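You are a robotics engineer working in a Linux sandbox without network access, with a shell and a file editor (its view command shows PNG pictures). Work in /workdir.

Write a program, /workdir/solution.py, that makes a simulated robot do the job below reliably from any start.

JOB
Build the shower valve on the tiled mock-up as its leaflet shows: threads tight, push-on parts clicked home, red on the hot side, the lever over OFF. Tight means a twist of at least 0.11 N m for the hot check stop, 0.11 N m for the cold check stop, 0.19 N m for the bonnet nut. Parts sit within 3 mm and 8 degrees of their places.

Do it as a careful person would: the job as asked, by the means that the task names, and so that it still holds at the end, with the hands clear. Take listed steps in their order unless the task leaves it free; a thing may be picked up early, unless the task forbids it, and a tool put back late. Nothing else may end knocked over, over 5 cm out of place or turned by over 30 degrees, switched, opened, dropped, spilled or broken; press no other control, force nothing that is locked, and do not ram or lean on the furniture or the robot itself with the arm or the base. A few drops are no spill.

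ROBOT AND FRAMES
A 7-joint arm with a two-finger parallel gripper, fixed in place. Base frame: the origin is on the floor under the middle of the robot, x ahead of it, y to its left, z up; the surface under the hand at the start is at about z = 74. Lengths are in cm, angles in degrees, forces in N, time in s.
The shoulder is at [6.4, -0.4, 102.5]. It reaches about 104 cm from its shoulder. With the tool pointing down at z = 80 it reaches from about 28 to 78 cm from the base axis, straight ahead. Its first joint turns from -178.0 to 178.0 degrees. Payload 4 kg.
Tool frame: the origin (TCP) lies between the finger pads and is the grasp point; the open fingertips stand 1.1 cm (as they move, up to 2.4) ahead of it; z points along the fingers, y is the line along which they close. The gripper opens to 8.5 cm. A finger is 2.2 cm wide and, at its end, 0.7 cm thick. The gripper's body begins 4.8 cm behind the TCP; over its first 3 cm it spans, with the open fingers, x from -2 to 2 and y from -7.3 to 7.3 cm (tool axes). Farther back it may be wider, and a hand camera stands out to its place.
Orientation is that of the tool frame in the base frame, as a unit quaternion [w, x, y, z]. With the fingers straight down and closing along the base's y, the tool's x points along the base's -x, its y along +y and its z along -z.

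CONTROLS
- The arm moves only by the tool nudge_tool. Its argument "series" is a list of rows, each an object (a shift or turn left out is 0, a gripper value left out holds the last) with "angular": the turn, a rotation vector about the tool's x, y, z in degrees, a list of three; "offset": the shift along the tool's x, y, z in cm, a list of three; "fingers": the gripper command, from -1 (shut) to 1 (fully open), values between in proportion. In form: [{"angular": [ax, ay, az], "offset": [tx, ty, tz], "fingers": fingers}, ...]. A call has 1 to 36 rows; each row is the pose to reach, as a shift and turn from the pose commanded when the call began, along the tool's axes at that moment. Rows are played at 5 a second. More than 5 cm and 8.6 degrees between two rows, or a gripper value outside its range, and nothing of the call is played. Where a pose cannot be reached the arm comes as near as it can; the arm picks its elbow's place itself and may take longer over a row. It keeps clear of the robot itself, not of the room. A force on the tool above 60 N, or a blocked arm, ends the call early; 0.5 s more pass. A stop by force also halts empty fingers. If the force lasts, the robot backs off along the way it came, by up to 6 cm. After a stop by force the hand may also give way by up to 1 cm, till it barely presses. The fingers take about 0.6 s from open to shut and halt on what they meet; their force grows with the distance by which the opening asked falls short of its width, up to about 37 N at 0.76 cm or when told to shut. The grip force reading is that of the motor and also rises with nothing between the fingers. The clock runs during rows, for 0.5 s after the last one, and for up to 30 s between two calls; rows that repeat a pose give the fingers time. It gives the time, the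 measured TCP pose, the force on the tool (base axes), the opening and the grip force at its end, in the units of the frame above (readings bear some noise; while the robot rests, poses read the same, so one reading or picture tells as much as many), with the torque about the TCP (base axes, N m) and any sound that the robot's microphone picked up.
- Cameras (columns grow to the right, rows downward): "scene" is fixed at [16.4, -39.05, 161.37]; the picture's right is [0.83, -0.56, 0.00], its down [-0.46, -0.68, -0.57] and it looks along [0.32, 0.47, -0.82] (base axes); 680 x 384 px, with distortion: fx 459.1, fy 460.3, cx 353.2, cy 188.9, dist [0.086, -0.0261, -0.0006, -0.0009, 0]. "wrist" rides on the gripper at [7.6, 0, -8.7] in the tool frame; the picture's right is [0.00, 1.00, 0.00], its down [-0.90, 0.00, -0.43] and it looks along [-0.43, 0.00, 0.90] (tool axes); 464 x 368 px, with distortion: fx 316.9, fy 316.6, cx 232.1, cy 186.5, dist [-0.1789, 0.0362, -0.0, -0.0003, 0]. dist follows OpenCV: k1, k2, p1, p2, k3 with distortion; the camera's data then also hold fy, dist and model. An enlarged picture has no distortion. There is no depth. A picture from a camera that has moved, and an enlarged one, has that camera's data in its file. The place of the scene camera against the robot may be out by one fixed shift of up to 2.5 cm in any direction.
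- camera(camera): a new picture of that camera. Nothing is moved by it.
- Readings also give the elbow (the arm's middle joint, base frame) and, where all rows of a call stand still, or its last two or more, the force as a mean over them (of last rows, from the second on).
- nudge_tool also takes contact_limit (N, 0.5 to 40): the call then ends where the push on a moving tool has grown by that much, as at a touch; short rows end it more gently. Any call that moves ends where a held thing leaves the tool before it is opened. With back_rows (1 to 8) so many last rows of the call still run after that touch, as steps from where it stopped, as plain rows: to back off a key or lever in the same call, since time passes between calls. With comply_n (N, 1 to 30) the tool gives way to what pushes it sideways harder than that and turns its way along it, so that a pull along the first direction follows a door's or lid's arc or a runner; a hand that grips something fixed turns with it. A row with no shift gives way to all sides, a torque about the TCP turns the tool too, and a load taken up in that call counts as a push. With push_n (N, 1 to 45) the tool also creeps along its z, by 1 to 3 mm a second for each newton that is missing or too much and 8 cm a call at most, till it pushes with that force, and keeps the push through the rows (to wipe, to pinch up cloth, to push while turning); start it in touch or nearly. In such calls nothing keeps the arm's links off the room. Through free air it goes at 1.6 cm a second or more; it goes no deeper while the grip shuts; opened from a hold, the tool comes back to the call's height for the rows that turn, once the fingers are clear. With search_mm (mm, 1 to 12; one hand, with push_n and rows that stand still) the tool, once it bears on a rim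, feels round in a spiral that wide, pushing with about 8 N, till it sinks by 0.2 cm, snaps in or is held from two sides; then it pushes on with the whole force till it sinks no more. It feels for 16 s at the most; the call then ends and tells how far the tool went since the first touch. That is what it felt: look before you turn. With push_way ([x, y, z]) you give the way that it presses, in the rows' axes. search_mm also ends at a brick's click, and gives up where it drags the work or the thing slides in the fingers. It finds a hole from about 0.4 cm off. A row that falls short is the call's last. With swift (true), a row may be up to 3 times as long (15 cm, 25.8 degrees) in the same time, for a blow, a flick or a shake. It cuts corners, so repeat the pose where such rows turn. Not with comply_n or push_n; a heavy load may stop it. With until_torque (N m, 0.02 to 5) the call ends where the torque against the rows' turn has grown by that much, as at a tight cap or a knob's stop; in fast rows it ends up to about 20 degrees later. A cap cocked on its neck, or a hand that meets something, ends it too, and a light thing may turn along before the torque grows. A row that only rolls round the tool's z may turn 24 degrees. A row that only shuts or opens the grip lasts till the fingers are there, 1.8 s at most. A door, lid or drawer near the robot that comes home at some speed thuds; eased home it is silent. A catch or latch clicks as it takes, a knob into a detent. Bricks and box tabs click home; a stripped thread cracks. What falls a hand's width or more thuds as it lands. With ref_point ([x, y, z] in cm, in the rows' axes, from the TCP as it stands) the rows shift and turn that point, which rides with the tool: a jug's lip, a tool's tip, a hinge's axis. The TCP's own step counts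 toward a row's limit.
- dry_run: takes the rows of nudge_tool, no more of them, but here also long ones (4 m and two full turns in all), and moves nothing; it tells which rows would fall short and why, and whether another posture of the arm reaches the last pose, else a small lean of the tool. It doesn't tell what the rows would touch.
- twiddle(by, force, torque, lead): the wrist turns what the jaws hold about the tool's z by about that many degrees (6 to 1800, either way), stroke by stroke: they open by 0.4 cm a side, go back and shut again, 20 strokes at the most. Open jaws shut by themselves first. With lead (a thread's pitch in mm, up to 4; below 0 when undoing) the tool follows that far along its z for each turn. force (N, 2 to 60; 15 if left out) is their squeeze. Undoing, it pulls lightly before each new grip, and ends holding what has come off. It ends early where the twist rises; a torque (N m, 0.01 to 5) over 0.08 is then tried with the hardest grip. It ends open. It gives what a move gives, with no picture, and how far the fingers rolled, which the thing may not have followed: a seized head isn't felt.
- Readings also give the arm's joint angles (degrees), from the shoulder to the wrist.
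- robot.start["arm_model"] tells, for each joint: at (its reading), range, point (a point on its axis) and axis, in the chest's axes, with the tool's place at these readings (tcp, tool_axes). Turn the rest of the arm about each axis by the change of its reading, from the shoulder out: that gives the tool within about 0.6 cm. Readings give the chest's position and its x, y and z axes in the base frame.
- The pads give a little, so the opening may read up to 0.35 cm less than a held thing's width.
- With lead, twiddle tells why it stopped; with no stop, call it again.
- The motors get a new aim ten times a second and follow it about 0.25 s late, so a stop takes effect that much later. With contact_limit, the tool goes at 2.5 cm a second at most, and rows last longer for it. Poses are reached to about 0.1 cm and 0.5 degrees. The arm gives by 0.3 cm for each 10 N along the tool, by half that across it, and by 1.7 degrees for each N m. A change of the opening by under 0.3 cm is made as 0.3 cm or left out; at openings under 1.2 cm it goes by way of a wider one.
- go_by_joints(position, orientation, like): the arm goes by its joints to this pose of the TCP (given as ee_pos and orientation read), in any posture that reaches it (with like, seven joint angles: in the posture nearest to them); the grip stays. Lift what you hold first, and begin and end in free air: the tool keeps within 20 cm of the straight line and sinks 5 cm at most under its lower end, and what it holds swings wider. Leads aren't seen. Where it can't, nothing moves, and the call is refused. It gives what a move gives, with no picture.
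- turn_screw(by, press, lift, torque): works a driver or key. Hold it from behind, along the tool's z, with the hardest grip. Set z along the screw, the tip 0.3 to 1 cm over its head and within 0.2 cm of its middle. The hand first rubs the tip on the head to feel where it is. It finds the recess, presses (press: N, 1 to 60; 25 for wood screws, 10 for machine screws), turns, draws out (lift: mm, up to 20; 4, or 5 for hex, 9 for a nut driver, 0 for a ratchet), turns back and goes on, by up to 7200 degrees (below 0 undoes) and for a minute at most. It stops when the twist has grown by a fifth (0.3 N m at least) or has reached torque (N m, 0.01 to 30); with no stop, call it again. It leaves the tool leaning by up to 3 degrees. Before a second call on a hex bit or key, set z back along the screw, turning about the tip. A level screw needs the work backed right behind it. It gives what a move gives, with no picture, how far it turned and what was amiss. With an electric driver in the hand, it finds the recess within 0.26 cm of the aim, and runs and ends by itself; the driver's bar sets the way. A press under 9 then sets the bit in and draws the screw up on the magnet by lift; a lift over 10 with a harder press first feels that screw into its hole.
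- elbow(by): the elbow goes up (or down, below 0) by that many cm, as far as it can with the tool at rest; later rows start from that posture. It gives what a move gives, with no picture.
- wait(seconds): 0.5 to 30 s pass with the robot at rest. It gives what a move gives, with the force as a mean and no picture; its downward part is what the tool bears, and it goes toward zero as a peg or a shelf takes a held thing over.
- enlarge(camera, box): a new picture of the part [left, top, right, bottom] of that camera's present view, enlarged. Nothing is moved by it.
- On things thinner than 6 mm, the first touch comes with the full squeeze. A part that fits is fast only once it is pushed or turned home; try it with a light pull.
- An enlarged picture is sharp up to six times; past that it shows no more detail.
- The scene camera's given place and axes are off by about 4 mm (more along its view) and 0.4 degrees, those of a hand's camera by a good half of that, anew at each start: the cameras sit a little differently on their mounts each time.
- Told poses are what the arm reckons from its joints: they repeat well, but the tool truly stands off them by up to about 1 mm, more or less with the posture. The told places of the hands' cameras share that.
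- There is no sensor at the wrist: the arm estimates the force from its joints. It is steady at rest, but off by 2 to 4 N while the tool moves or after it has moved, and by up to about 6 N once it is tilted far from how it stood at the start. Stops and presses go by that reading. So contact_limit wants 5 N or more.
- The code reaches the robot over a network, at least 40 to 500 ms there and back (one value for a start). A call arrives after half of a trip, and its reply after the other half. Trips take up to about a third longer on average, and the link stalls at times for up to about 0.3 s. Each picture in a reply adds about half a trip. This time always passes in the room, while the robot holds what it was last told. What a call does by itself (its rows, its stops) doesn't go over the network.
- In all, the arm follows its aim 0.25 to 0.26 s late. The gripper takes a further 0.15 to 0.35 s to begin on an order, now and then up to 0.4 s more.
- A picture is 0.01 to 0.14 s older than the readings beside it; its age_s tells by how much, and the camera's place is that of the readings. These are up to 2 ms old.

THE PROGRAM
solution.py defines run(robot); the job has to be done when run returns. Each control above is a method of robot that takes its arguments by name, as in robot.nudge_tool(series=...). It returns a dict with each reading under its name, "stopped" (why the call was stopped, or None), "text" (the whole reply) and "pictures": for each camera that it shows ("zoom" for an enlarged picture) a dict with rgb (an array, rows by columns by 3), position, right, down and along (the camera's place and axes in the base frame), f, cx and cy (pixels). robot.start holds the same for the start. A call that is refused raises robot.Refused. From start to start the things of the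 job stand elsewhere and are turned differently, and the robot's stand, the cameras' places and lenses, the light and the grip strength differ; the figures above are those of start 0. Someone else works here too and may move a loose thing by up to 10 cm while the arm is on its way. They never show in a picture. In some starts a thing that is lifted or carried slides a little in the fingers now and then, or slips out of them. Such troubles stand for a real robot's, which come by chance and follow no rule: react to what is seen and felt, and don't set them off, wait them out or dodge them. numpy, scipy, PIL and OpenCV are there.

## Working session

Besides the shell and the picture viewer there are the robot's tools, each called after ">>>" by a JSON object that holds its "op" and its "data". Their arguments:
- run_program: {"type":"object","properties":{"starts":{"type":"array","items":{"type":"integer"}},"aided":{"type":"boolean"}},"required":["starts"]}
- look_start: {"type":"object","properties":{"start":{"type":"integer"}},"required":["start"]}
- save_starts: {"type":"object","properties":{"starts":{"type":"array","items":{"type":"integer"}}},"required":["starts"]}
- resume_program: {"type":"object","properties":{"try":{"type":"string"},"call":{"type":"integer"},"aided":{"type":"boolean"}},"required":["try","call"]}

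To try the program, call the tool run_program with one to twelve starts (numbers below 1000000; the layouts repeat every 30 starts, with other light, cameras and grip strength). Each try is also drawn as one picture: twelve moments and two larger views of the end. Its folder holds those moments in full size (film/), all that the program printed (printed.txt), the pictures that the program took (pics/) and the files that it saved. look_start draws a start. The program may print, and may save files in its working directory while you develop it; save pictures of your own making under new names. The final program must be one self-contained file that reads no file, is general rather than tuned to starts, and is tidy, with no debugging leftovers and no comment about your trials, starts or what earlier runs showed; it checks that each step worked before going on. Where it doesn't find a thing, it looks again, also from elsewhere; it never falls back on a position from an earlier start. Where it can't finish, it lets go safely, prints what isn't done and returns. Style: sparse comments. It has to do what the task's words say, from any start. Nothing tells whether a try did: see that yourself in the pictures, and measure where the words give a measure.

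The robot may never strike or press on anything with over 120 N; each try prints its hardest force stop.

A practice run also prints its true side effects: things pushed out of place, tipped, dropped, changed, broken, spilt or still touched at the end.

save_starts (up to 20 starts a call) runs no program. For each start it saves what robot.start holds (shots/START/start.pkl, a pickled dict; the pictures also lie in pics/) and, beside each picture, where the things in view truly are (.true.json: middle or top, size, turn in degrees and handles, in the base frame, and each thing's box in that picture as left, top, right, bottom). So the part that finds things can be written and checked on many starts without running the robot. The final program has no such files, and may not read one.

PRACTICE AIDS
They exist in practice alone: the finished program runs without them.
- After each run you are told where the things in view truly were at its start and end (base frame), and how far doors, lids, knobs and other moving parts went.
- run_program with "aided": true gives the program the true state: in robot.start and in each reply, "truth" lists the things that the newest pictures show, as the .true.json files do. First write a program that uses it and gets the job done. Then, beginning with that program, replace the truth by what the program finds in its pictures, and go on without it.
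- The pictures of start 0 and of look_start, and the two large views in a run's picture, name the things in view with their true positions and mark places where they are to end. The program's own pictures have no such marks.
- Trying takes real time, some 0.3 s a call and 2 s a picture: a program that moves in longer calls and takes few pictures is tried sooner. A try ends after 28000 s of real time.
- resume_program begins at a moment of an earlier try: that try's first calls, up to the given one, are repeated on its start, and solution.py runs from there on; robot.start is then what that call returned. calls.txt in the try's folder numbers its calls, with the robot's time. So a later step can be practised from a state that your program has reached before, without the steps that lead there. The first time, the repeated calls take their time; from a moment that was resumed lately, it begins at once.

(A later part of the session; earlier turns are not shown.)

View /workdir/pics/ends035.png

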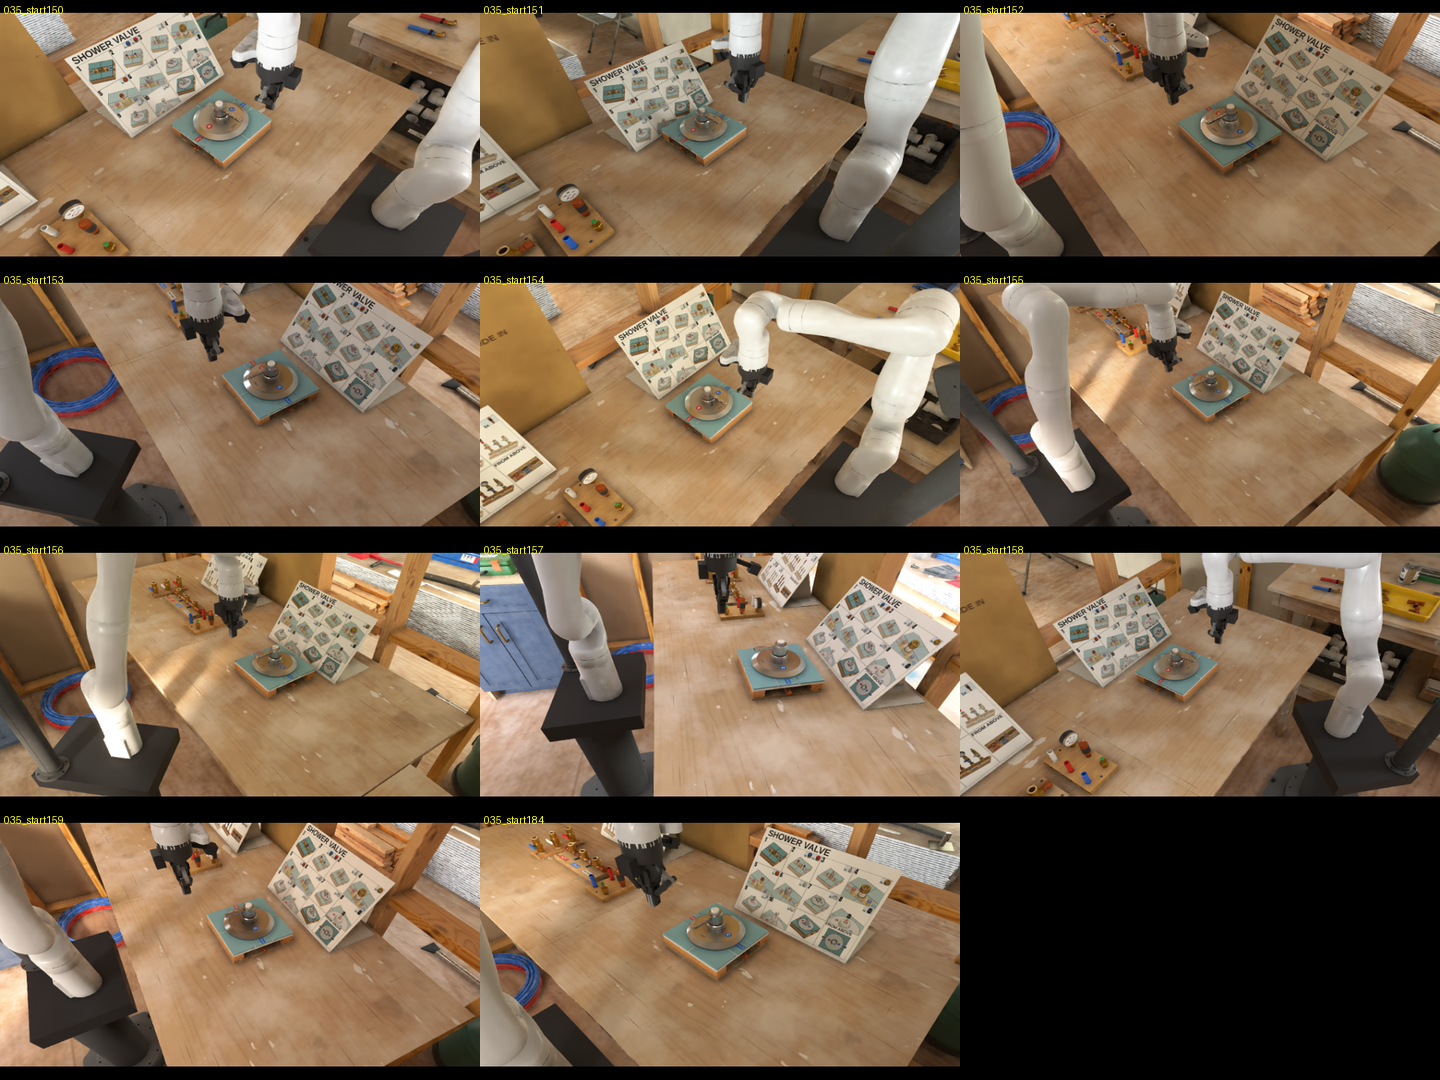

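>>> {"op": "run_program", "data": {"starts": [160,161,162,163,164,165,166,167,168,169]}}

```text
start 160: the program ran to its end; ended at 1225 s after 478 calls; force stops 0; side effects: none; picture: runs/036_start160/film.png
truly, at the start (base frame, cm): scald limit ring middle [71.9, -19.2, 74.8], turned 35.0 degrees; chrome sleeve middle [67.0, -25.5, 76.5], turned -173.0 degrees; shower trim plate middle [56.7, 24.9, 75.6], turned -145.0 degrees; hot check stop middle [43.5, -15.7, 75.0], turned -143.0 degrees; cold check stop middle [72.7, -39.1, 75.0], turned 55.0 degrees; mixer cartridge middle [46.7, -0.6, 75.7], turned -78.0 degrees; bonnet nut middle [56.8, -16.7, 75.3], turned -157.0 degrees; handle spline middle [52.1, -24.3, 74.9], turned 111.0 degrees; shower lever middle [81.5, 30.5, 75.8], turned 143.0 degrees; index cap middle [65.7, -32.6, 74.7], turned -20.0 degrees; air fill nipple middle [52.0, 44.2, 77.4], turned -90.0 degrees; hammer arrestor middle [59.0, 44.2, 78.9], turned -90.0 degrees
truly, at the end (base frame, cm): chrome sleeve middle [60.0, -2.0, 82.1], turned 162.0 degrees; shower trim plate middle [60.0, -2.0, 81.4], turned -90.0 degrees; shower lever middle [56.8, -2.0, 86.6], turned -89.0 degrees; index cap middle [60.0, -2.0, 88.6], turned 11.0 degrees
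mixer cartridge: the fingers met something on their way down
mixer cartridge: the fingers met something on their way down
The valve is built.

start 161: the program ran to its end; ended at 1250 s after 504 calls; force stops 0; side effects: none; picture: runs/036_start161/film.png
truly, at the start (base frame, cm): scald limit ring middle [55.6, -31.1, 74.8], turned 58.0 degrees; chrome sleeve middle [73.5, -46.4, 76.5], turned 46.0 degrees; shower trim plate middle [46.1, 17.7, 75.6], turned -177.0 degrees; hot check stop middle [56.9, -51.2, 75.0], turned 3.0 degrees; cold check stop middle [41.7, -16.9, 75.0], turned -151.0 degrees; mixer cartridge middle [74.9, -3.4, 75.7], turned 75.0 degrees; bonnet nut middle [49.3, -33.4, 75.3], turned -174.0 degrees; handle spline middle [67.3, -29.3, 74.9], turned 97.0 degrees; shower lever middle [87.0, 20.9, 75.8], turned 100.0 degrees; index cap middle [55.2, -23.3, 74.7], turned -18.0 degrees; air fill nipple middle [52.0, 39.2, 77.4], turned -90.0 degrees; hammer arrestor middle [59.0, 39.2, 78.9], turned -90.0 degrees; blue riser pipe middle [52.0, 45.8, 77.6], turned -90.0 degrees; test gauge middle [66.0, 39.2, 78.6], turned -90.0 degrees; red riser pipe middle [59.0, 45.8, 77.6], turned -90.0 degrees
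truly, at the end (base frame, cm): chrome sleeve middle [60.0, -7.0, 82.1], turned 121.0 degrees; shower trim plate middle [60.1, -7.0, 81.4], turned -90.0 degrees; shower lever middle [56.8, -7.1, 86.6], turned -89.0 degrees; index cap middle [60.0, -7.0, 88.6], turned 32.0 degrees
hot check stop: the part slipped out of the fingers
mixer cartridge: the part slipped out of the fingers
lever: it is turned by 7 degrees
The valve is built.

start 162: the program ran to its end; ended at 1000 s after 425 calls; force stops 0; side effects: none; picture: runs/036_start162/film.png
truly, at the start (base frame, cm): scald limit ring middle [74.5, -8.4, 74.8], turned -167.0 degrees; chrome sleeve middle [62.5, -33.6, 76.5], turned -145.0 degrees; shower trim plate middle [55.7, 27.5, 75.6], turned -117.0 degrees; hot check stop middle [53.0, -26.1, 75.0], turned -96.0 degrees; cold check stop middle [73.7, -20.5, 75.0], turned -42.0 degrees; mixer cartridge middle [55.6, -16.5, 75.7], turned 174.0 degrees; bonnet nut middle [81.3, -20.1, 75.3], turned 85.0 degrees; handle spline middle [44.8, -10.6, 74.9], turned -30.0 degrees; shower lever middle [74.8, 29.5, 75.8], turned -180.0 degrees; index cap middle [46.6, -20.2, 74.7], turned -9.0 degrees; hammer arrestor middle [59.0, 54.2, 78.9], turned -90.0 degrees; air fill nipple middle [52.0, 54.2, 77.4], turned -90.0 degrees; test gauge middle [66.0, 54.2, 78.6], turned -90.0 degrees; blue riser pipe middle [52.0, 60.8, 77.6], turned -90.0 degrees; red riser pipe middle [59.0, 60.8, 77.6], turned -90.0 degrees
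truly, at the end (base frame, cm): chrome sleeve middle [60.0, 8.0, 82.1], turned -69.0 degrees; shower trim plate middle [60.1, 8.1, 81.4], turned -90.0 degrees; shower lever middle [56.8, 8.0, 86.6], turned -90.0 degrees; index cap middle [60.0, 8.0, 88.6], turned 21.0 degrees
cold check stop: it is not where it was
The valve is built.

start 163: the program ran to its end; ended at 990 s after 419 calls; force stops 0; side effects: none; picture: runs/036_start163/film.png
truly, at the start (base frame, cm): scald limit ring middle [54.2, -22.9, 74.8], turned -26.0 degrees; chrome sleeve middle [53.0, -36.1, 76.5], turned -63.0 degrees; shower trim plate middle [50.2, 24.8, 75.6], turned -78.0 degrees; hot check stop middle [67.6, 11.3, 75.0], turned -75.0 degrees; cold check stop middle [49.2, -16.8, 75.0], turned 80.0 degrees; mixer cartridge middle [73.7, -26.5, 75.7], turned 53.0 degrees; bonnet nut middle [74.4, -9.1, 75.3], turned 12.0 degrees; handle spline middle [48.5, -27.3, 74.9], turned -28.0 degrees; shower lever middle [69.4, 29.2, 75.8], turned 179.0 degrees; index cap middle [78.4, -36.1, 74.7], turned -35.0 degrees
truly, at the end (base frame, cm): chrome sleeve middle [60.0, -2.0, 82.1], turned -68.0 degrees; shower trim plate middle [60.1, -2.0, 81.4], turned -90.0 degrees; shower lever middle [56.8, -2.0, 86.6], turned -90.0 degrees; index cap middle [60.0, -2.0, 88.6], turned 24.0 degrees
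The valve is built.

start 164: the program ran to its end; ended at 1016 s after 414 calls; force stops 0; side effects: none; picture: runs/036_start164/film.png
truly, at the start (base frame, cm): scald limit ring middle [74.5, 11.6, 74.8], turned 164.0 degrees; chrome sleeve middle [72.7, -5.5, 76.5], turned -163.0 degrees; shower trim plate middle [61.2, 33.8, 75.6], turned -175.0 degrees; hot check stop middle [53.6, -8.9, 75.0], turned -176.0 degrees; cold check stop middle [72.0, -16.0, 75.0], turned -43.0 degrees; mixer cartridge middle [57.6, -17.3, 75.7], turned -16.0 degrees; bonnet nut middle [53.9, -32.8, 75.3], turned -132.0 degrees; handle spline middle [76.2, -24.8, 74.9], turned -111.0 degrees; shower lever middle [43.6, 17.2, 75.8], turned -100.0 degrees; index cap middle [40.3, -5.1, 74.7], turned 19.0 degrees
truly, at the end (base frame, cm): chrome sleeve middle [60.0, 8.0, 82.1], turned -98.0 degrees; shower trim plate middle [60.1, 8.0, 81.4], turned -90.0 degrees; shower lever middle [56.8, 8.1, 86.6], turned -91.0 degrees; index cap middle [60.0, 8.0, 88.6], turned 30.0 degrees
The valve is built.

start 165: the program ran to its end; ended at 1032 s after 416 calls; force stops 0; side effects: none; picture: runs/036_start165/film.png
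truly, at the start (base frame, cm): scald limit ring middle [68.8, -9.6, 74.8], turned 97.0 degrees; chrome sleeve middle [48.2, -3.6, 76.5], turned -25.0 degrees; shower trim plate middle [62.4, 28.5, 75.6], turned 53.0 degrees; hot check stop middle [74.9, -29.4, 75.0], turned 25.0 degrees; cold check stop middle [66.9, -35.2, 75.0], turned 164.0 degrees; mixer cartridge middle [61.2, -16.7, 75.7], turned -33.0 degrees; bonnet nut middle [35.3, -16.5, 75.3], turned -173.0 degrees; handle spline middle [72.4, -15.1, 74.9], turned -144.0 degrees; shower lever middle [84.2, 27.8, 75.8], turned 152.0 degrees; index cap middle [50.4, -11.3, 74.7], turned -149.0 degrees; blue pex stub middle [36.7, -69.8, 88.8], turned -175.0 degrees
truly, at the end (base frame, cm): chrome sleeve middle [65.0, 3.0, 82.1], turned 20.0 degrees; shower trim plate middle [65.0, 3.0, 81.4], turned -90.0 degrees; shower lever middle [61.8, 2.9, 86.6], turned -89.0 degrees; index cap middle [65.0, 3.0, 88.6], turned -149.0 degrees
The valve is built.

start 166: the program ran to its end; ended at 973 s after 421 calls; force stops 0; side effects: none; picture: runs/036_start166/film.png
truly, at the start (base frame, cm): scald limit ring middle [74.7, 7.1, 74.8], turned -5.0 degrees; chrome sleeve middle [74.1, 30.0, 76.5], turned 78.0 degrees; shower trim plate middle [46.6, 55.7, 75.6], turned -94.0 degrees; hot check stop middle [44.8, 26.2, 75.0], turned -56.0 degrees; cold check stop middle [54.7, 14.3, 75.0], turned -10.0 degrees; mixer cartridge middle [70.2, -10.3, 75.7], turned -25.0 degrees; bonnet nut middle [35.1, 9.5, 75.3], turned 122.0 degrees; handle spline middle [62.1, 9.1, 74.9], turned 73.0 degrees; shower lever middle [63.8, 51.8, 75.8], turned 132.0 degrees; index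 cap middle [55.9, -0.1, 74.7], turned 29.0 degrees
truly, at the end (base frame, cm): chrome sleeve middle [60.1, 28.0, 82.1], turned 109.0 degrees; shower trim plate middle [60.1, 28.0, 81.4], turned -90.0 degrees; shower lever middle [56.8, 27.9, 86.6], turned -88.0 degrees; index cap middle [60.0, 28.0, 88.6], turned 32.0 degrees
The valve is built.

start 167: the program ran to its end; ended at 1137 s after 473 calls; force stops 0; side effects: none; picture: runs/036_start167/film.png
truly, at the start (base frame, cm): scald limit ring middle [79.5, -36.1, 74.8], turned 117.0 degrees; chrome sleeve middle [66.8, -26.5, 76.5], turned 95.0 degrees; shower trim plate middle [39.4, 19.4, 75.6], turned -91.0 degrees; hot check stop middle [64.8, -9.1, 75.0], turned -144.0 degrees; cold check stop middle [45.9, -16.8, 75.0], turned 81.0 degrees; mixer cartridge middle [52.4, -28.1, 75.7], turned -80.0 degrees; bonnet nut middle [41.1, 0.0, 75.3], turned 142.0 degrees; handle spline middle [59.2, -22.2, 74.9], turned -119.0 degrees; shower lever middle [61.0, 27.2, 75.8], turned 166.0 degrees; index cap middle [65.8, -14.8, 74.7], turned 6.0 degrees; air fill nipple middle [52.0, 49.2, 77.4], turned -90.0 degrees; hammer arrestor middle [59.0, 49.2, 78.9], turned -90.0 degrees; blue riser pipe middle [52.0, 55.8, 77.6], turned -90.0 degrees
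truly, at the end (base frame, cm): chrome sleeve middle [60.0, 3.0, 82.1], turned 157.0 degrees; shower trim plate middle [60.0, 3.0, 81.4], turned -90.0 degrees; shower lever middle [56.8, 3.0, 86.6], turned -89.0 degrees; index cap middle [60.0, 3.0, 88.6], turned 12.0 degrees
The valve is built.

start 168: the program ran to its end; ended at 1059 s after 434 calls; force stops 0; side effects: none; picture: runs/036_start168/film.png
truly, at the start (base frame, cm): scald limit ring middle [23.7, -57.9, 74.8], turned 108.0 degrees; chrome sleeve middle [31.0, -61.8, 76.5], turned 174.0 degrees; shower trim plate middle [55.0, -11.9, 75.6], turned -100.0 degrees; hot check stop middle [25.2, -49.1, 75.0], turned 63.0 degrees; cold check stop middle [11.6, -53.5, 75.0], turned -15.0 degrees; mixer cartridge middle [33.2, -82.8, 75.7], turned -171.0 degrees; bonnet nut middle [36.7, -28.4, 75.3], turned 149.0 degrees; handle spline middle [28.5, -39.4, 74.9], turned 88.0 degrees; shower lever middle [84.1, -35.3, 75.8], turned 33.0 degrees; index cap middle [18.5, -62.6, 74.7], turned -93.0 degrees
truly, at the end (base frame, cm): chrome sleeve middle [48.1, -43.8, 82.1], turned 154.0 degrees; shower trim plate middle [48.1, -43.8, 81.4], turned -135.0 degrees; shower lever middle [45.8, -41.5, 86.6], turned -135.0 degrees; index cap middle [48.1, -43.9, 88.6], turned -58.0 degrees
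The valve is built.

start 169: the program ran to its end; ended at 1000 s after 420 calls; force stops 0; side effects: none; picture: runs/036_start169/film.png
truly, at the start (base frame, cm): scald limit ring middle [56.6, -33.0, 74.8], turned -59.0 degrees; chrome sleeve middle [72.7, -5.5, 76.5], turned -23.0 degrees; shower trim plate middle [43.2, 34.6, 75.6], turned -160.0 degrees; hot check stop middle [65.6, -10.0, 75.0], turned 107.0 degrees; cold check stop middle [57.8, -19.0, 75.0], turned 39.0 degrees; mixer cartridge middle [63.8, -25.6, 75.7], turned 88.0 degrees; bonnet nut middle [71.6, -15.7, 75.3], turned -92.0 degrees; handle spline middle [36.5, 0.4, 74.9], turned 133.0 degrees; shower lever middle [66.3, 37.5, 75.8], turned 123.0 degrees; index cap middle [57.6, -9.9, 74.7], turned -156.0 degrees
truly, at the end (base frame, cm): chrome sleeve middle [60.0, 8.0, 82.1], turned 42.0 degrees; shower trim plate middle [59.9, 8.0, 81.4], turned -90.0 degrees; shower lever middle [56.8, 7.9, 86.6], turned -89.0 degrees; index cap middle [60.0, 8.0, 88.6], turned -146.0 degrees
hot check stop: it is not where it was
The valve is built.
```

>>> {"op": "run_program", "data": {"starts": [170,171,172,173,174,175,176,177,178,179]}}

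```text
start 170: the program ran to its end; ended at 1004 s after 400 calls; force stops 0; side effects: none; picture: runs/037_start170/film.png
truly, at the start (base frame, cm): scald limit ring middle [68.6, -6.7, 74.8], turned 123.0 degrees; chrome sleeve middle [56.1, -15.8, 76.5], turned 24.0 degrees; shower trim plate middle [65.4, 37.5, 75.6], turned 67.0 degrees; hot check stop middle [46.9, 26.7, 75.0], turned 56.0 degrees; cold check stop middle [69.8, -17.7, 75.0], turned 43.0 degrees; mixer cartridge middle [68.7, -34.4, 75.7], turned 135.0 degrees; bonnet nut middle [55.1, -25.9, 75.3], turned -175.0 degrees; handle spline middle [62.9, -14.6, 74.9], turned -51.0 degrees; shower lever middle [73.6, 9.0, 75.8], turned -11.0 degrees
truly, at the end (base frame, cm): chrome sleeve middle [60.0, 8.0, 82.1], turned 89.0 degrees; shower trim plate middle [60.0, 8.0, 81.4], turned -90.0 degrees; shower lever middle [56.8, 8.2, 86.6], turned -93.0 degrees; index cap middle [60.0, 8.0, 88.6], turned 158.0 degrees
The valve is built.

start 171: the program ran to its end; ended at 1077 s after 465 calls; force stops 0; side effects: none; picture: runs/037_start171/film.png
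truly, at the start (base frame, cm): scald limit ring middle [47.9, 20.0, 74.8], turned 171.0 degrees; chrome sleeve middle [39.1, 22.3, 76.5], turned -176.0 degrees; shower trim plate middle [53.0, 55.1, 75.6], turned 134.0 degrees; hot check stop middle [62.1, 13.3, 75.0], turned -101.0 degrees; cold check stop middle [67.6, 10.8, 75.0], turned 100.0 degrees; mixer cartridge middle [51.8, -2.0, 75.7], turned 171.0 degrees; bonnet nut middle [62.8, -1.9, 75.3], turned 157.0 degrees; handle spline middle [49.4, 15.1, 74.9], turned -78.0 degrees; shower lever middle [69.8, 50.2, 75.8], turned 14.0 degrees; index cap middle [73.8, 14.2, 74.7], turned -25.0 degrees
truly, at the end (base frame, cm): chrome sleeve middle [60.0, 28.1, 82.1], turned -161.0 degrees; shower trim plate middle [60.0, 28.0, 81.4], turned -90.0 degrees; shower lever middle [56.8, 28.2, 86.6], turned -93.0 degrees; index cap middle [60.0, 28.0, 88.6], turned -15.0 degrees
scald limit ring: it is not where it was
handle spline: it is not where it was
The valve is built.

start 172: the program ran to its end; ended at 1145 s after 498 calls; force stops 0; side effects: none; picture: runs/037_start172/film.png
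truly, at the start (base frame, cm): scald limit ring middle [26.4, -53.3, 74.8], turned 54.0 degrees; chrome sleeve middle [35.6, -22.2, 76.5], turned 96.0 degrees; shower trim plate middle [57.4, -17.8, 75.6], turned 29.0 degrees; hot check stop middle [35.1, -52.4, 75.0], turned -142.0 degrees; cold check stop middle [15.6, -39.7, 75.0], turned 57.0 degrees; mixer cartridge middle [26.3, -62.4, 75.7], turned 134.0 degrees; bonnet nut middle [36.1, -61.8, 75.3], turned -147.0 degrees; handle spline middle [39.7, -46.6, 74.9], turned -112.0 degrees; shower lever middle [78.6, -24.1, 75.8], turned 75.0 degrees; index cap middle [30.4, -76.8, 74.7], turned -82.0 degrees
truly, at the end (base frame, cm): chrome sleeve middle [51.5, -40.3, 82.1], turned 136.0 degrees; shower trim plate middle [51.6, -40.3, 81.4], turned -136.0 degrees; shower lever middle [49.3, -38.0, 86.6], turned -135.0 degrees; index cap middle [51.6, -40.3, 88.6], turned 1.0 degrees
cold check stop: the part slipped out of the fingers
lever: the part slipped out of the fingers
index cap: it is not where it was
The valve is built.

start 173: the program ran to its end; ended at 1100 s after 414 calls; force stops 0; side effects: none; picture: runs/037_start173/film.png
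truly, at the start (base frame, cm): scald limit ring middle [35.2, -33.6, 74.8], turned 131.0 degrees; chrome sleeve middle [46.1, -63.5, 76.5], turned 36.0 degrees; shower trim plate middle [68.1, -16.1, 75.6], turned 171.0 degrees; hot check stop middle [14.6, -37.1, 75.0], turned -169.0 degrees; cold check stop middle [25.4, -52.6, 75.0], turned 114.0 degrees; mixer cartridge middle [30.1, -72.5, 75.7], turned 54.0 degrees; bonnet nut middle [37.8, -48.6, 75.3], turned 58.0 degrees; handle spline middle [28.6, -58.2, 74.9], turned -64.0 degrees; shower lever middle [73.6, -33.6, 75.8], turned 127.0 degrees; index cap middle [26.7, -68.6, 74.7], turned -143.0 degrees
truly, at the end (base frame, cm): chrome sleeve middle [51.6, -40.4, 82.1], turned 81.0 degrees; shower trim plate middle [51.7, -40.3, 81.4], turned -135.0 degrees; shower lever middle [49.4, -38.0, 86.6], turned -136.0 degrees; index cap middle [51.6, -40.3, 88.6], turned -118.0 degrees
scald limit ring: it is not where it was
The valve is built.

start 174: the program ran to its end; ended at 1124 s after 417 calls; force stops 0; side effects: none; picture: runs/037_start174/film.png
truly, at the start (base frame, cm): scald limit ring middle [69.0, -27.5, 74.8], turned 171.0 degrees; chrome sleeve middle [42.2, -28.4, 76.5], turned 82.0 degrees; shower trim plate middle [55.4, 23.0, 75.6], turned -73.0 degrees; hot check stop middle [69.0, -12.9, 75.0], turned -140.0 degrees; cold check stop middle [73.9, -11.5, 75.0], turned 7.0 degrees; mixer cartridge middle [52.1, -20.2, 75.7], turned -32.0 degrees; bonnet nut middle [62.3, -34.7, 75.3], turned 86.0 degrees; handle spline middle [73.3, -19.8, 74.9], turned -143.0 degrees; shower lever middle [74.6, 25.2, 75.8], turned 10.0 degrees; index cap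 middle [43.8, -12.4, 74.7], turned 31.0 degrees
truly, at the end (base frame, cm): chrome sleeve middle [65.0, 2.9, 82.1], turned 167.0 degrees; shower trim plate middle [65.1, 2.9, 81.4], turned -90.0 degrees; shower lever middle [61.8, 2.9, 86.6], turned -89.0 degrees; index cap middle [65.0, 3.0, 88.6], turned 51.0 degrees
The valve is built.

start 175: the program ran to its end; ended at 1093 s after 439 calls; force stops 0; side effects: none; picture: runs/037_start175/film.png
truly, at the start (base frame, cm): scald limit ring middle [60.6, 9.4, 74.8], turned -143.0 degrees; chrome sleeve middle [48.0, -12.8, 76.5], turned 139.0 degrees; shower trim plate middle [60.1, 44.3, 75.6], turned 91.0 degrees; hot check stop middle [47.0, 25.7, 75.0], turned 163.0 degrees; cold check stop middle [77.2, -6.4, 75.0], turned -74.0 degrees; mixer cartridge middle [60.0, -5.6, 75.7], turned -121.0 degrees; bonnet nut middle [71.6, -5.3, 75.3], turned 13.0 degrees; handle spline middle [43.0, 9.6, 74.9], turned 31.0 degrees; shower lever middle [74.4, 43.9, 75.8], turned 174.0 degrees; index cap middle [73.1, 2.6, 74.7], turned -13.0 degrees
truly, at the end (base frame, cm): chrome sleeve middle [65.0, 23.0, 82.1], turned -156.0 degrees; shower trim plate middle [65.0, 23.0, 81.4], turned -91.0 degrees; shower lever middle [61.8, 22.9, 86.6], turned -88.0 degrees; index cap middle [65.0, 23.0, 88.6], turned -12.0 degrees
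The valve is built.

start 176: the program ran to its end; ended at 1007 s after 416 calls; force stops 0; side effects: none; picture: runs/037_start176/film.png
truly, at the start (base frame, cm): scald limit ring middle [53.1, -28.0, 74.8], turned 84.0 degrees; chrome sleeve middle [74.0, -7.1, 76.5], turned -48.0 degrees; shower trim plate middle [50.1, 21.1, 75.6], turned 23.0 degrees; hot check stop middle [59.0, 7.1, 75.0], turned -5.0 degrees; cold check stop middle [47.9, -38.3, 75.0], turned 94.0 degrees; mixer cartridge middle [58.3, -42.0, 75.7], turned 11.0 degrees; bonnet nut middle [42.5, -24.2, 75.3], turned 179.0 degrees; handle spline middle [60.0, -27.5, 74.9], turned 98.0 degrees; shower lever middle [71.8, 21.1, 75.8], turned 62.0 degrees; index cap middle [47.4, -13.2, 74.7], turned 54.0 degrees; air fill nipple middle [52.0, 39.2, 77.4], turned -90.0 degrees; hammer arrestor middle [59.0, 39.2, 78.9], turned -90.0 degrees; blue riser pipe middle [52.0, 45.8, 77.6], turned -90.0 degrees; test gauge middle [66.0, 39.2, 78.6], turned -90.0 degrees; red riser pipe middle [59.0, 45.8, 77.6], turned -90.0 degrees
truly, at the end (base frame, cm): chrome sleeve middle [60.0, -7.0, 82.1], turned -93.0 degrees; shower trim plate middle [60.0, -7.0, 81.4], turned -90.0 degrees; shower lever middle [56.8, -7.0, 86.6], turned -89.0 degrees; index cap middle [60.0, -7.0, 88.6], turned 54.0 degrees
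The valve is built.

start 177: the program ran to its end; ended at 933 s after 397 calls; force stops 0; side effects: none; picture: runs/037_start177/film.png
truly, at the start (base frame, cm): scald limit ring middle [69.8, -4.4, 74.8], turned -64.0 degrees; chrome sleeve middle [73.9, 2.5, 76.5], turned -78.0 degrees; shower trim plate middle [58.4, 33.9, 75.6], turned -39.0 degrees; hot check stop middle [44.0, 17.5, 75.0], turned 58.0 degrees; cold check stop middle [67.2, -25.2, 75.0], turned -84.0 degrees; mixer cartridge middle [59.1, -22.5, 75.7], turned -78.0 degrees; bonnet nut middle [63.6, -13.8, 75.3], turned -89.0 degrees; handle spline middle [72.2, -8.9, 74.9], turned -114.0 degrees; shower lever middle [75.2, 36.6, 75.8], turned 8.0 degrees; index cap middle [45.3, 9.9, 74.7], turned -172.0 degrees
truly, at the end (base frame, cm): chrome sleeve middle [59.9, 8.0, 82.1], turned -33.0 degrees; shower trim plate middle [59.9, 8.0, 81.4], turned -90.0 degrees; shower lever middle [56.8, 8.0, 86.6], turned -91.0 degrees; index cap middle [60.0, 8.0, 88.6], turned 178.0 degrees
The valve is built.

start 178: the program ran to its end; ended at 24 s after 10 calls; force stops 0; side effects: none; picture: runs/037_start178/film.png
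truly, at the start (base frame, cm): scald limit ring middle [30.6, -39.7, 74.8], turned 54.0 degrees; chrome sleeve middle [55.0, -62.3, 76.5], turned -38.0 degrees; shower trim plate middle [57.6, -9.2, 75.6], turned -1.0 degrees; hot check stop middle [42.1, -61.3, 75.0], turned 147.0 degrees; cold check stop middle [47.2, -60.6, 75.0], turned -38.0 degrees; mixer cartridge middle [29.9, -57.9, 75.7], turned 120.0 degrees; bonnet nut middle [41.5, -50.3, 75.3], turned 54.0 degrees; handle spline middle [35.3, -46.5, 74.9], turned 156.0 degrees; shower lever middle [43.5, -27.3, 75.8], turned -75.0 degrees; index cap middle [37.1, -38.5, 74.7], turned -154.0 degrees
truly, at the end (base frame, cm): scald limit ring middle [30.6, -39.7, 74.8], turned 54.0 degrees; chrome sleeve middle [55.0, -62.3, 76.5], turned -38.0 degrees; shower trim plate middle [57.6, -9.2, 75.6], turned -1.0 degrees; hot check stop middle [42.1, -61.3, 75.0], turned 147.0 degrees; cold check stop middle [47.2, -60.6, 75.0], turned -38.0 degrees; mixer cartridge middle [29.9, -57.9, 75.7], turned 120.0 degrees; bonnet nut middle [41.5, -50.3, 75.3], turned 54.0 degrees; handle spline middle [35.3, -46.5, 74.9], turned 156.0 degrees; shower lever middle [43.5, -27.3, 75.8], turned -75.0 degrees; index cap middle [37.1, -38.5, 74.7], turned -154.0 degrees
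Stopped: the mock-up was not found. Not done: hot check stop, cold check stop, mixer cartridge, bonnet nut, scald limit ring, chrome sleeve, trim plate, handle spline, lever, index cap.

start 179: the program ran to its end; ended at 1362 s after 520 calls; force stops 0; side effects: none; picture: runs/037_start179/film.png
truly, at the start (base frame, cm): scald limit ring middle [55.7, 5.0, 74.8], turned -167.0 degrees; chrome sleeve middle [46.2, 8.2, 76.5], turned 54.0 degrees; shower trim plate middle [50.4, 42.7, 75.6], turned 37.0 degrees; hot check stop middle [63.7, -3.3, 75.0], turned -161.0 degrees; cold check stop middle [58.2, -2.8, 75.0], turned -39.0 degrees; mixer cartridge middle [33.8, 5.4, 75.7], turned 90.0 degrees; bonnet nut middle [60.8, -12.3, 75.3], turned -143.0 degrees; handle spline middle [60.3, 3.1, 74.9], turned -56.0 degrees; shower lever middle [66.8, 38.8, 75.8], turned 178.0 degrees; index cap middle [53.1, -3.8, 74.7], turned 107.0 degrees
truly, at the end (base frame, cm): chrome sleeve middle [60.0, 17.9, 82.1], turned 86.0 degrees; shower trim plate middle [60.0, 17.9, 81.4], turned -91.0 degrees; shower lever middle [56.8, 18.0, 86.6], turned -90.0 degrees; index cap middle [60.0, 18.0, 88.6], turned 107.0 degrees
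hot check stop: the part slipped out of the fingers
The valve is built.
```

```bash
cd /workdir && ls runs/037_start178/pics; cat runs/037_start178/calls.txt; cat src/cc_find.py
```

```text
000_scene.json
000_scene.png
000_wrist.json
000_wrist.png
005_wrist.json
005_wrist.png
008_wrist.json
008_wrist.png
010_wrist.json
010_wrist.png
013_wrist.json
013_wrist.png
1 2.8 s nudge_tool
2 5.4 s elbow
3 7.9 s nudge_tool
4 8.0 s camera
5 11.9 s nudge_tool
6 11.9 s camera
7 16.4 s nudge_tool
8 16.5 s camera
9 24.0 s nudge_tool
10 24.1 s camera


# ---------------------------------------------------------------- finding parts

CHANCE = 0.22  # the score that a wrong fit may get from the grain and from other things


def edge_field(image, sigma):
    """Each pixel's edge as its doubled angle, of length 1 where it stands clear of the grain; also the grain."""
    smooth = blur(image, sigma)
    gx, gy = (cv2.Sobel(smooth, -1, *order) / 8 for order in ((1, 0), (0, 1)))
    xx, yy, xy = (np.einsum("ijk,ijk->ij", a, b) for a, b in ((gx, gx), (gy, gy), (gx, gy)))
    grain = 2.2 * math.sqrt(np.median(xx + yy)) + 0.3 / sigma
    return np.dstack([xx - yy, 2 * xy]) / (xx + yy + grain ** 2)[..., None], smooth, grain


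def doubled(normals):
    x, y = normals[..., 0], normals[..., 1]
    return np.stack([x * x - y * y, 2 * x * y], -1)


def likeness(log, tile, paints):
    red, green, blue = np.moveaxis(log - tile, -1, 0)
    table = np.array(list(PAINTS.values()), np.float32)[paints]
    off = (np.stack([red - green, green - blue, green], -1) - table[..., :3]) / table[..., 3:]
    return 1 / (1 + (off * off).sum(-1) ** 2)


def visible(view, part):
    """What the view shows of the part, and which share of its edges that is."""
    others = [other for other in (*view.site.pipes, *view.site.built.values())
              if other.kind is not part.kind and np.linalg.norm(other.middle - part.middle) < 10]
    edges, pieces, patches, paints = part.seen_from(view.origin, others)
    e, c = view.shows(edges), view.shows(patches)
    return edges[e], pieces[e], patches[c], paints[c], e.sum() / max(len(e), 1)


def agreement(view, edges, pieces, patches, paints, sigma):
    """How well edges and paint agree with the picture; the points may be stacks of several poses."""
    uv, normals = view.normals(edges, pieces)
    lengths = np.linalg.norm(pieces, axis=-1)
    lines = ((sample(view.field(sigma)[0], uv) * doubled(normals)).sum(-1) * lengths).sum(-1) / np.maximum(lengths.sum(-1), 3)
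    if len(paints) < 4:
        return lines
    paint = likeness(sample(view.log, view.project(patches)), view.site.tile, paints).mean(-1)
    return lines * np.minimum(0.2 + 1.2 * paint, 1)


def rated(views, part):
    scores, lengths = [], []
    for view in views:
        *seen, share = visible(view, part)
        scores.append(agreement(view, *seen, 0.025 / view.pixel(part.middle)) * min(share / 0.75, 1))
        lengths.append(np.linalg.norm(seen[1], axis=1).sum() / max(min(share / 0.75, 1), 0.3) + 1e-6)
    score = float(np.average(scores, weights=lengths))
    return replace(part, score=score, evidence=(score - CHANCE) * sum(lengths))


def soundness(views, part):
    """The score, held down by the direction whose edges agree worst, where a fit to some other thing's edge fails."""
    directions, worst = doubled(np.array([heading(angle) for angle in range(0, 180, 15)])), []
    for view in views:
        edges, pieces, patches, paints, _ = visible(view, part)
        weights = np.maximum(directions @ doubled(view.normals(edges, pieces)[1]).T, 0) ** 2
        sigma = 0.025 / view.pixel(part.middle)
        worst.append(agreement(view, edges, 5 * weights[..., None] * pieces, patches, paints, sigma).min())
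    return (part.score + np.mean(worst)) / 2


def edge_offsets(view, part, ways, reach):
    """For each edge point: how the ways move it across its edge, how far off the edge is seen and how clearly."""
    edges, pieces, *_ = visible(view, part)
    pixel, steps = view.pixel(part.middle), np.linspace(-reach, reach, 33)
    _, smooth, grain = view.field(min(reach / 8, 0.04) / pixel)
    uv, normals = view.normals(edges, pieces)
    across = np.gradient(sample(smooth, uv[:, None] + steps[:, None] / pixel * normals[:, None]), steps / pixel, axis=1)
    slope = np.linalg.norm(across, axis=-1)
    crest = (slope >= np.roll(slope, 1, 1)) & (slope >= np.roll(slope, -1, 1)) & (abs(steps) < reach)
    merit = crest * slope / (slope + 2 * grain) * np.exp(-(steps / reach) ** 2 * 1.5)
    offsets, height = peak(slope * (abs(np.arange(33) - merit.argmax(1)[:, None]) <= 1), steps)
    moves = [way[:3] + np.cross(np.radians(way[3:]), edges - part.middle) for way in ways]
    effect = np.column_stack([((view.project(edges + 0.01 * move) - uv) * normals).sum(1) for move in moves]) * pixel * 100
    return effect, offsets, height ** 2 / (height ** 2 + 4 * grain ** 2)


def pull_to_edges(views, part, ways):
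    """Moves the part in these ways till its edges lie on those seen."""
    total, prior = np.zeros(len(ways)), 0.01
    for reach in np.geomspace(0.4, max(0.08, 1.5 * min(view.pixel(part.middle) for view in views)), 5):
        effect, offsets, trust = map(np.concatenate, zip(*(edge_offsets(view, part, ways, reach) for view in views)))
        step = np.zeros(len(ways))
        for _ in range(5):
            weights = trust / (1 + ((effect @ step - offsets) / (reach / 3)) ** 2)
            step = np.linalg.solve(effect.T * weights @ effect + prior * np.eye(len(ways)),
                                   effect.T @ (weights * offsets) - prior * total)
        total += step
        part = part.shifted(*np.split(step @ ways, 2))
    return rated(views, part)


def match(views, part, shifts, spins=(), starts=2):
    """The best fit of the part within these shifts and turns, each to either side."""
    ways = np.array([[*shift, 0, 0, 0] for shift in shifts] + [[0, 0, 0, *spin] for spin in spins])
    spread = np.linalg.norm(ways / np.repeat([0.12, min(20 / part.kind.span, 5)], 3), axis=1)
    count = int(np.clip(np.prod(np.maximum(spread, 1)), 20, 3000))
    moves, spins = np.split((qmc.Halton(len(ways), seed=0).random(count) * 2 - 1) @ ways, 2, axis=1)
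    turns = Rotation.from_rotvec(spins, degrees=True).as_matrix().transpose(0, 2, 1)

    def tried(points):
        return (points - part.middle) @ turns + (part.middle + moves)[:, None]

    merits, hulls, seeds = np.zeros(count), tried(part.hull[::5]), [part]
    for view in views:
        edges, pieces, patches, paints, _ = visible(view, part)
        merits += agreement(view, tried(edges), pieces @ turns, tried(patches), paints, 0.09 / view.pixel(part.middle))
    for _ in range(starts):
        best = merits.argmax()
        seeds.append(part.shifted(moves[best], spins[best]))
        merits[np.linalg.norm(hulls - hulls[best], axis=-1).mean(1) < 0.4] = -1
    return likeliest(pull_to_edges(views, seed, ways) for seed in seeds)


def likeliest(fits):
    return max(fits, key=lambda fit: fit.evidence if fit.evidence > 0 else fit.score - 1)


def beats(fit, plainer):
    return fit.evidence > plainer.evidence + 0.15 * abs(plainer.evidence) + 2


def distinct(fits):
    """The fits that differ from all better ones, the best first."""
    kept = []
    for fit in sorted(fits, key=lambda fit: -fit.score):
        if all(np.linalg.norm(fit.middle - other.middle) > 0.5 or fit.axis @ other.axis < 0.97 for other in kept):
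            kept.append(fit)
    return kept


def match_resting(views, part, reach, starts=2):
    turns = part.kind.keyed or part.slanted
    return match(views, part, np.eye(3)[:2] * reach, [UP * min(20 * reach, 25)] * int(turns), starts)


def match_free(views, part, reach, lean):
    """A fit that does not count on the part resting on a level top; the first view gives its bearing."""
    sight = views[0].axes.T * np.array([[0.6], [0.6], [reach]])
    sight[2] = unit(part.middle - views[0].origin) * reach
    return match(views, part, sight, part.R.T[:2 + part.kind.keyed] * lean, starts=4)


def sightings(view, kind, rest, level, allowed):
    """The likeliest places in the whole picture for a part that rests in this way, each fitted."""
    cell = 0.2
    z = np.median(kind.resting(rest, np.zeros(3), 0, level).seen_from(1000 * UP)[0][:, 2])
    corners = view.on_plane(np.array([[0, 0], [1, 0], [0, 1], [1, 1]]) * view.size, z)[:, :2]
    middle = view.on_plane(view.middle, z)[:2]
    low, high = np.maximum(corners.min(0), middle - 36), np.minimum(corners.max(0), middle + 36)
    x, y = np.meshgrid(np.arange(low[0], high[0], cell), np.arange(low[1], high[1], cell))
    grid = np.dstack([x, y, np.full(x.shape, z)])
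    free, border = allowed(grid) & view.inside(view.project(grid)), int(kind.span / cell) + 1
    if not free.any():
        return []
    crop = tuple(slice(max(i.min() - border, 0), i.max() + border) for i in free.nonzero())
    grid, free = grid[crop], free[crop]
    shown = view.shows(grid)
    plan = sample(blur(view.rgb, 0.3 * cell / view.pixel(at_height(middle, z))), view.project(grid))
    lines = blur(edge_field(plan, 0.7)[0], 0.8) * shown[..., None]
    slant = (view.origin - at_height(middle, z)) / (view.origin[2] - z)

    @functools.cache
    def layer(k):
        values = lines[..., k] if k < 2 else likeness(np.log(plan + 12), view.site.tile, k - 2) * shown
        return np.pad(values, border).astype(np.float32)

    def gather(points, indices, weights):
        total = np.zeros(free.shape, np.float32)
        cells = ((points - (points[:, 2:] - z) * slant) / cell).round().astype(int).clip(-border, border) + border
        for (column, row, _), k, weight in zip(cells, indices, weights):
            total += np.float32(weight) * layer(k)[row:row + free.shape[0], column:column + free.shape[1]]
        return total / max(len(points), 1)

    yaws = np.arange(0, 360, 12 if kind.span > 8 else 20) if kind.keyed or rest[0] % 180 else [0]
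    scores = []
    for yaw in yaws:
        edges, pieces, patches, paints = kind.resting(rest, np.zeros(3), yaw, level).seen_from(1000 * slant)
        weights, halves = -doubled(unit(pieces - pieces[:, 2:] * slant)), []
        for sign in (1, -1):
            some = np.flatnonzero(sign * weights @ doubled(heading(yaw)) > 0)
            some = some[np.linspace(0, len(some) - 1, min(len(some), 45)).astype(int)]
            halves.append(sum(gather(edges[some], [k] * len(some), weights[some, k]) for k in (0, 1)))
        score = 0.6 * np.minimum(*halves) + 0.4 * np.maximum(*halves)
        paint = gather(patches, 2 + paints, np.ones(len(paints)))
        scores.append((score + 0.15) * (0.1 + paint if len(paints) else 1))
    best, turned = np.max(scores, axis=0) * free, np.argmax(scores, axis=0)
    found = []
    for least in best.max() * np.array([0, 0, 0.75, 0.8, 0.85]):
        index = np.unravel_index(best.argmax(), best.shape)
        if best[index] > max(least, 0.1):
            found.append(match_resting([view], kind.resting(rest, grid[index], yaws[turned[index]], level), 0.5, 1))
        best[np.linalg.norm(grid - grid[index], axis=-1) < 2] = 0
    return found


def leaning_plates(view):
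    """Fits of the trim plate at any slant, from the red and blue spots that could be its dots."""
    pixel, rays, fits = view.pixel(view.on_plane(view.middle, TILE)), [], []
    for colour, other in ((0, 1), (2, 0)):
        tint = view.log[..., colour] - view.log[..., other]
        like = blur(tint, 0.6 / pixel) - blur(tint, 1.2 / pixel)
        spots = np.argwhere((like == ndimage.maximum_filter(like, 9)) & (like > 0.05))
        spots = spots[np.argsort(-like[tuple(spots.T)])[:7], ::-1]
        rays.append([unit(view.on_plane(uv, TILE) - view.origin) for uv in spots])
    outline = PLATE.resting(UPRIGHT, np.zeros(3), 0, 0).seen_from(1000 * UP)
    (red_dot, blue_dot), none = (body.p for body in PLATE.bodies[1:]), np.zeros(0)
    for red, blue in itertools.product(*rays):
        poses = []
        for ratio, roll in itertools.product(np.geomspace(0.75, 1.33, 35), range(-48, 49, 4)):
            y = blue * ratio - red
            x = unit(np.cross(y, UP))
            R = np.column_stack([x, unit(y), np.cross(x, unit(y))]) @ turn([0, 1, 0], roll)
            p = view.origin + red * np.linalg.norm(blue_dot - red_dot) / max(np.linalg.norm(y), 0.01) - R @ red_dot
            if R[2, 2] > 0.6 and BENCH - 1 < p[2] - PLATE.radius * math.hypot(*R[:2, 2]) < TILE + 6:
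                poses.append((p, R.T))
        if poses:
            places, turns = map(np.array, zip(*poses))
            merits = agreement(view, outline[0] @ turns + places[:, None], outline[1] @ turns, none, none, 0.18 / pixel)
            fits.append((merits.max(), Part(PLATE, places[merits.argmax()], turns[merits.argmax()].T)))
    return [match_free([view], part, 1, 5) for _, part in sorted(fits, key=lambda fit: -fit[0])[:2]]


def find_leaflet(views, middle, yaw):
    """The middle of the leaflet's lower edge and the way it leans back; None if it is not seen."""
    slope = unit([LEAFLET_RUN, 0, LEAFLET_RISE])
    foot = [((0.2, v, 0.3), (-0.6, v, 0)) for v in np.linspace(-20, 20, 30)]
    sides = [(s * slope + (0, side * (LEAFLET_HALF - 0.4), 0), s * slope + (0, side * (LEAFLET_HALF + 0.6), 0))
             for s in np.linspace(1, 10, 10) for side in (1, -1)]
    pairs = np.array(foot + sides)
    u, v = np.meshgrid(np.arange(TILE_HALF, 28, 0.3), np.arange(-10, 14, 0.5))
    places = at_height(middle, BENCH) + np.outer(u, heading(yaw)) + np.outer(v, heading(yaw + 90))
    best = (0.0, None)
    for turned in yaw + np.arange(-8, 8.1, 1.5):
        points = places[:, None, None] + pairs @ turn(UP, turned).T
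        steps = []
        for view in views:
            uv = view.project(points)
            blue = sample(view.log[..., 2], uv)
            steps.append(np.clip(blue[..., 0] - blue[..., 1], 0, 0.3) * view.inside(uv).all(-1))
        scores = np.max(steps, axis=0).mean(1)
        if scores.max() > max(best[0], 0.15):
            best = scores.max(), (places[scores.argmax()], turned)
    print("DBG leaflet", round(float(best[0]), 2), best[1] and (best[1][0] + heading(best[1][1]) * 9.65).round(1), best[1] and round(best[1][1] - 90, 1))
    return best[1]
```

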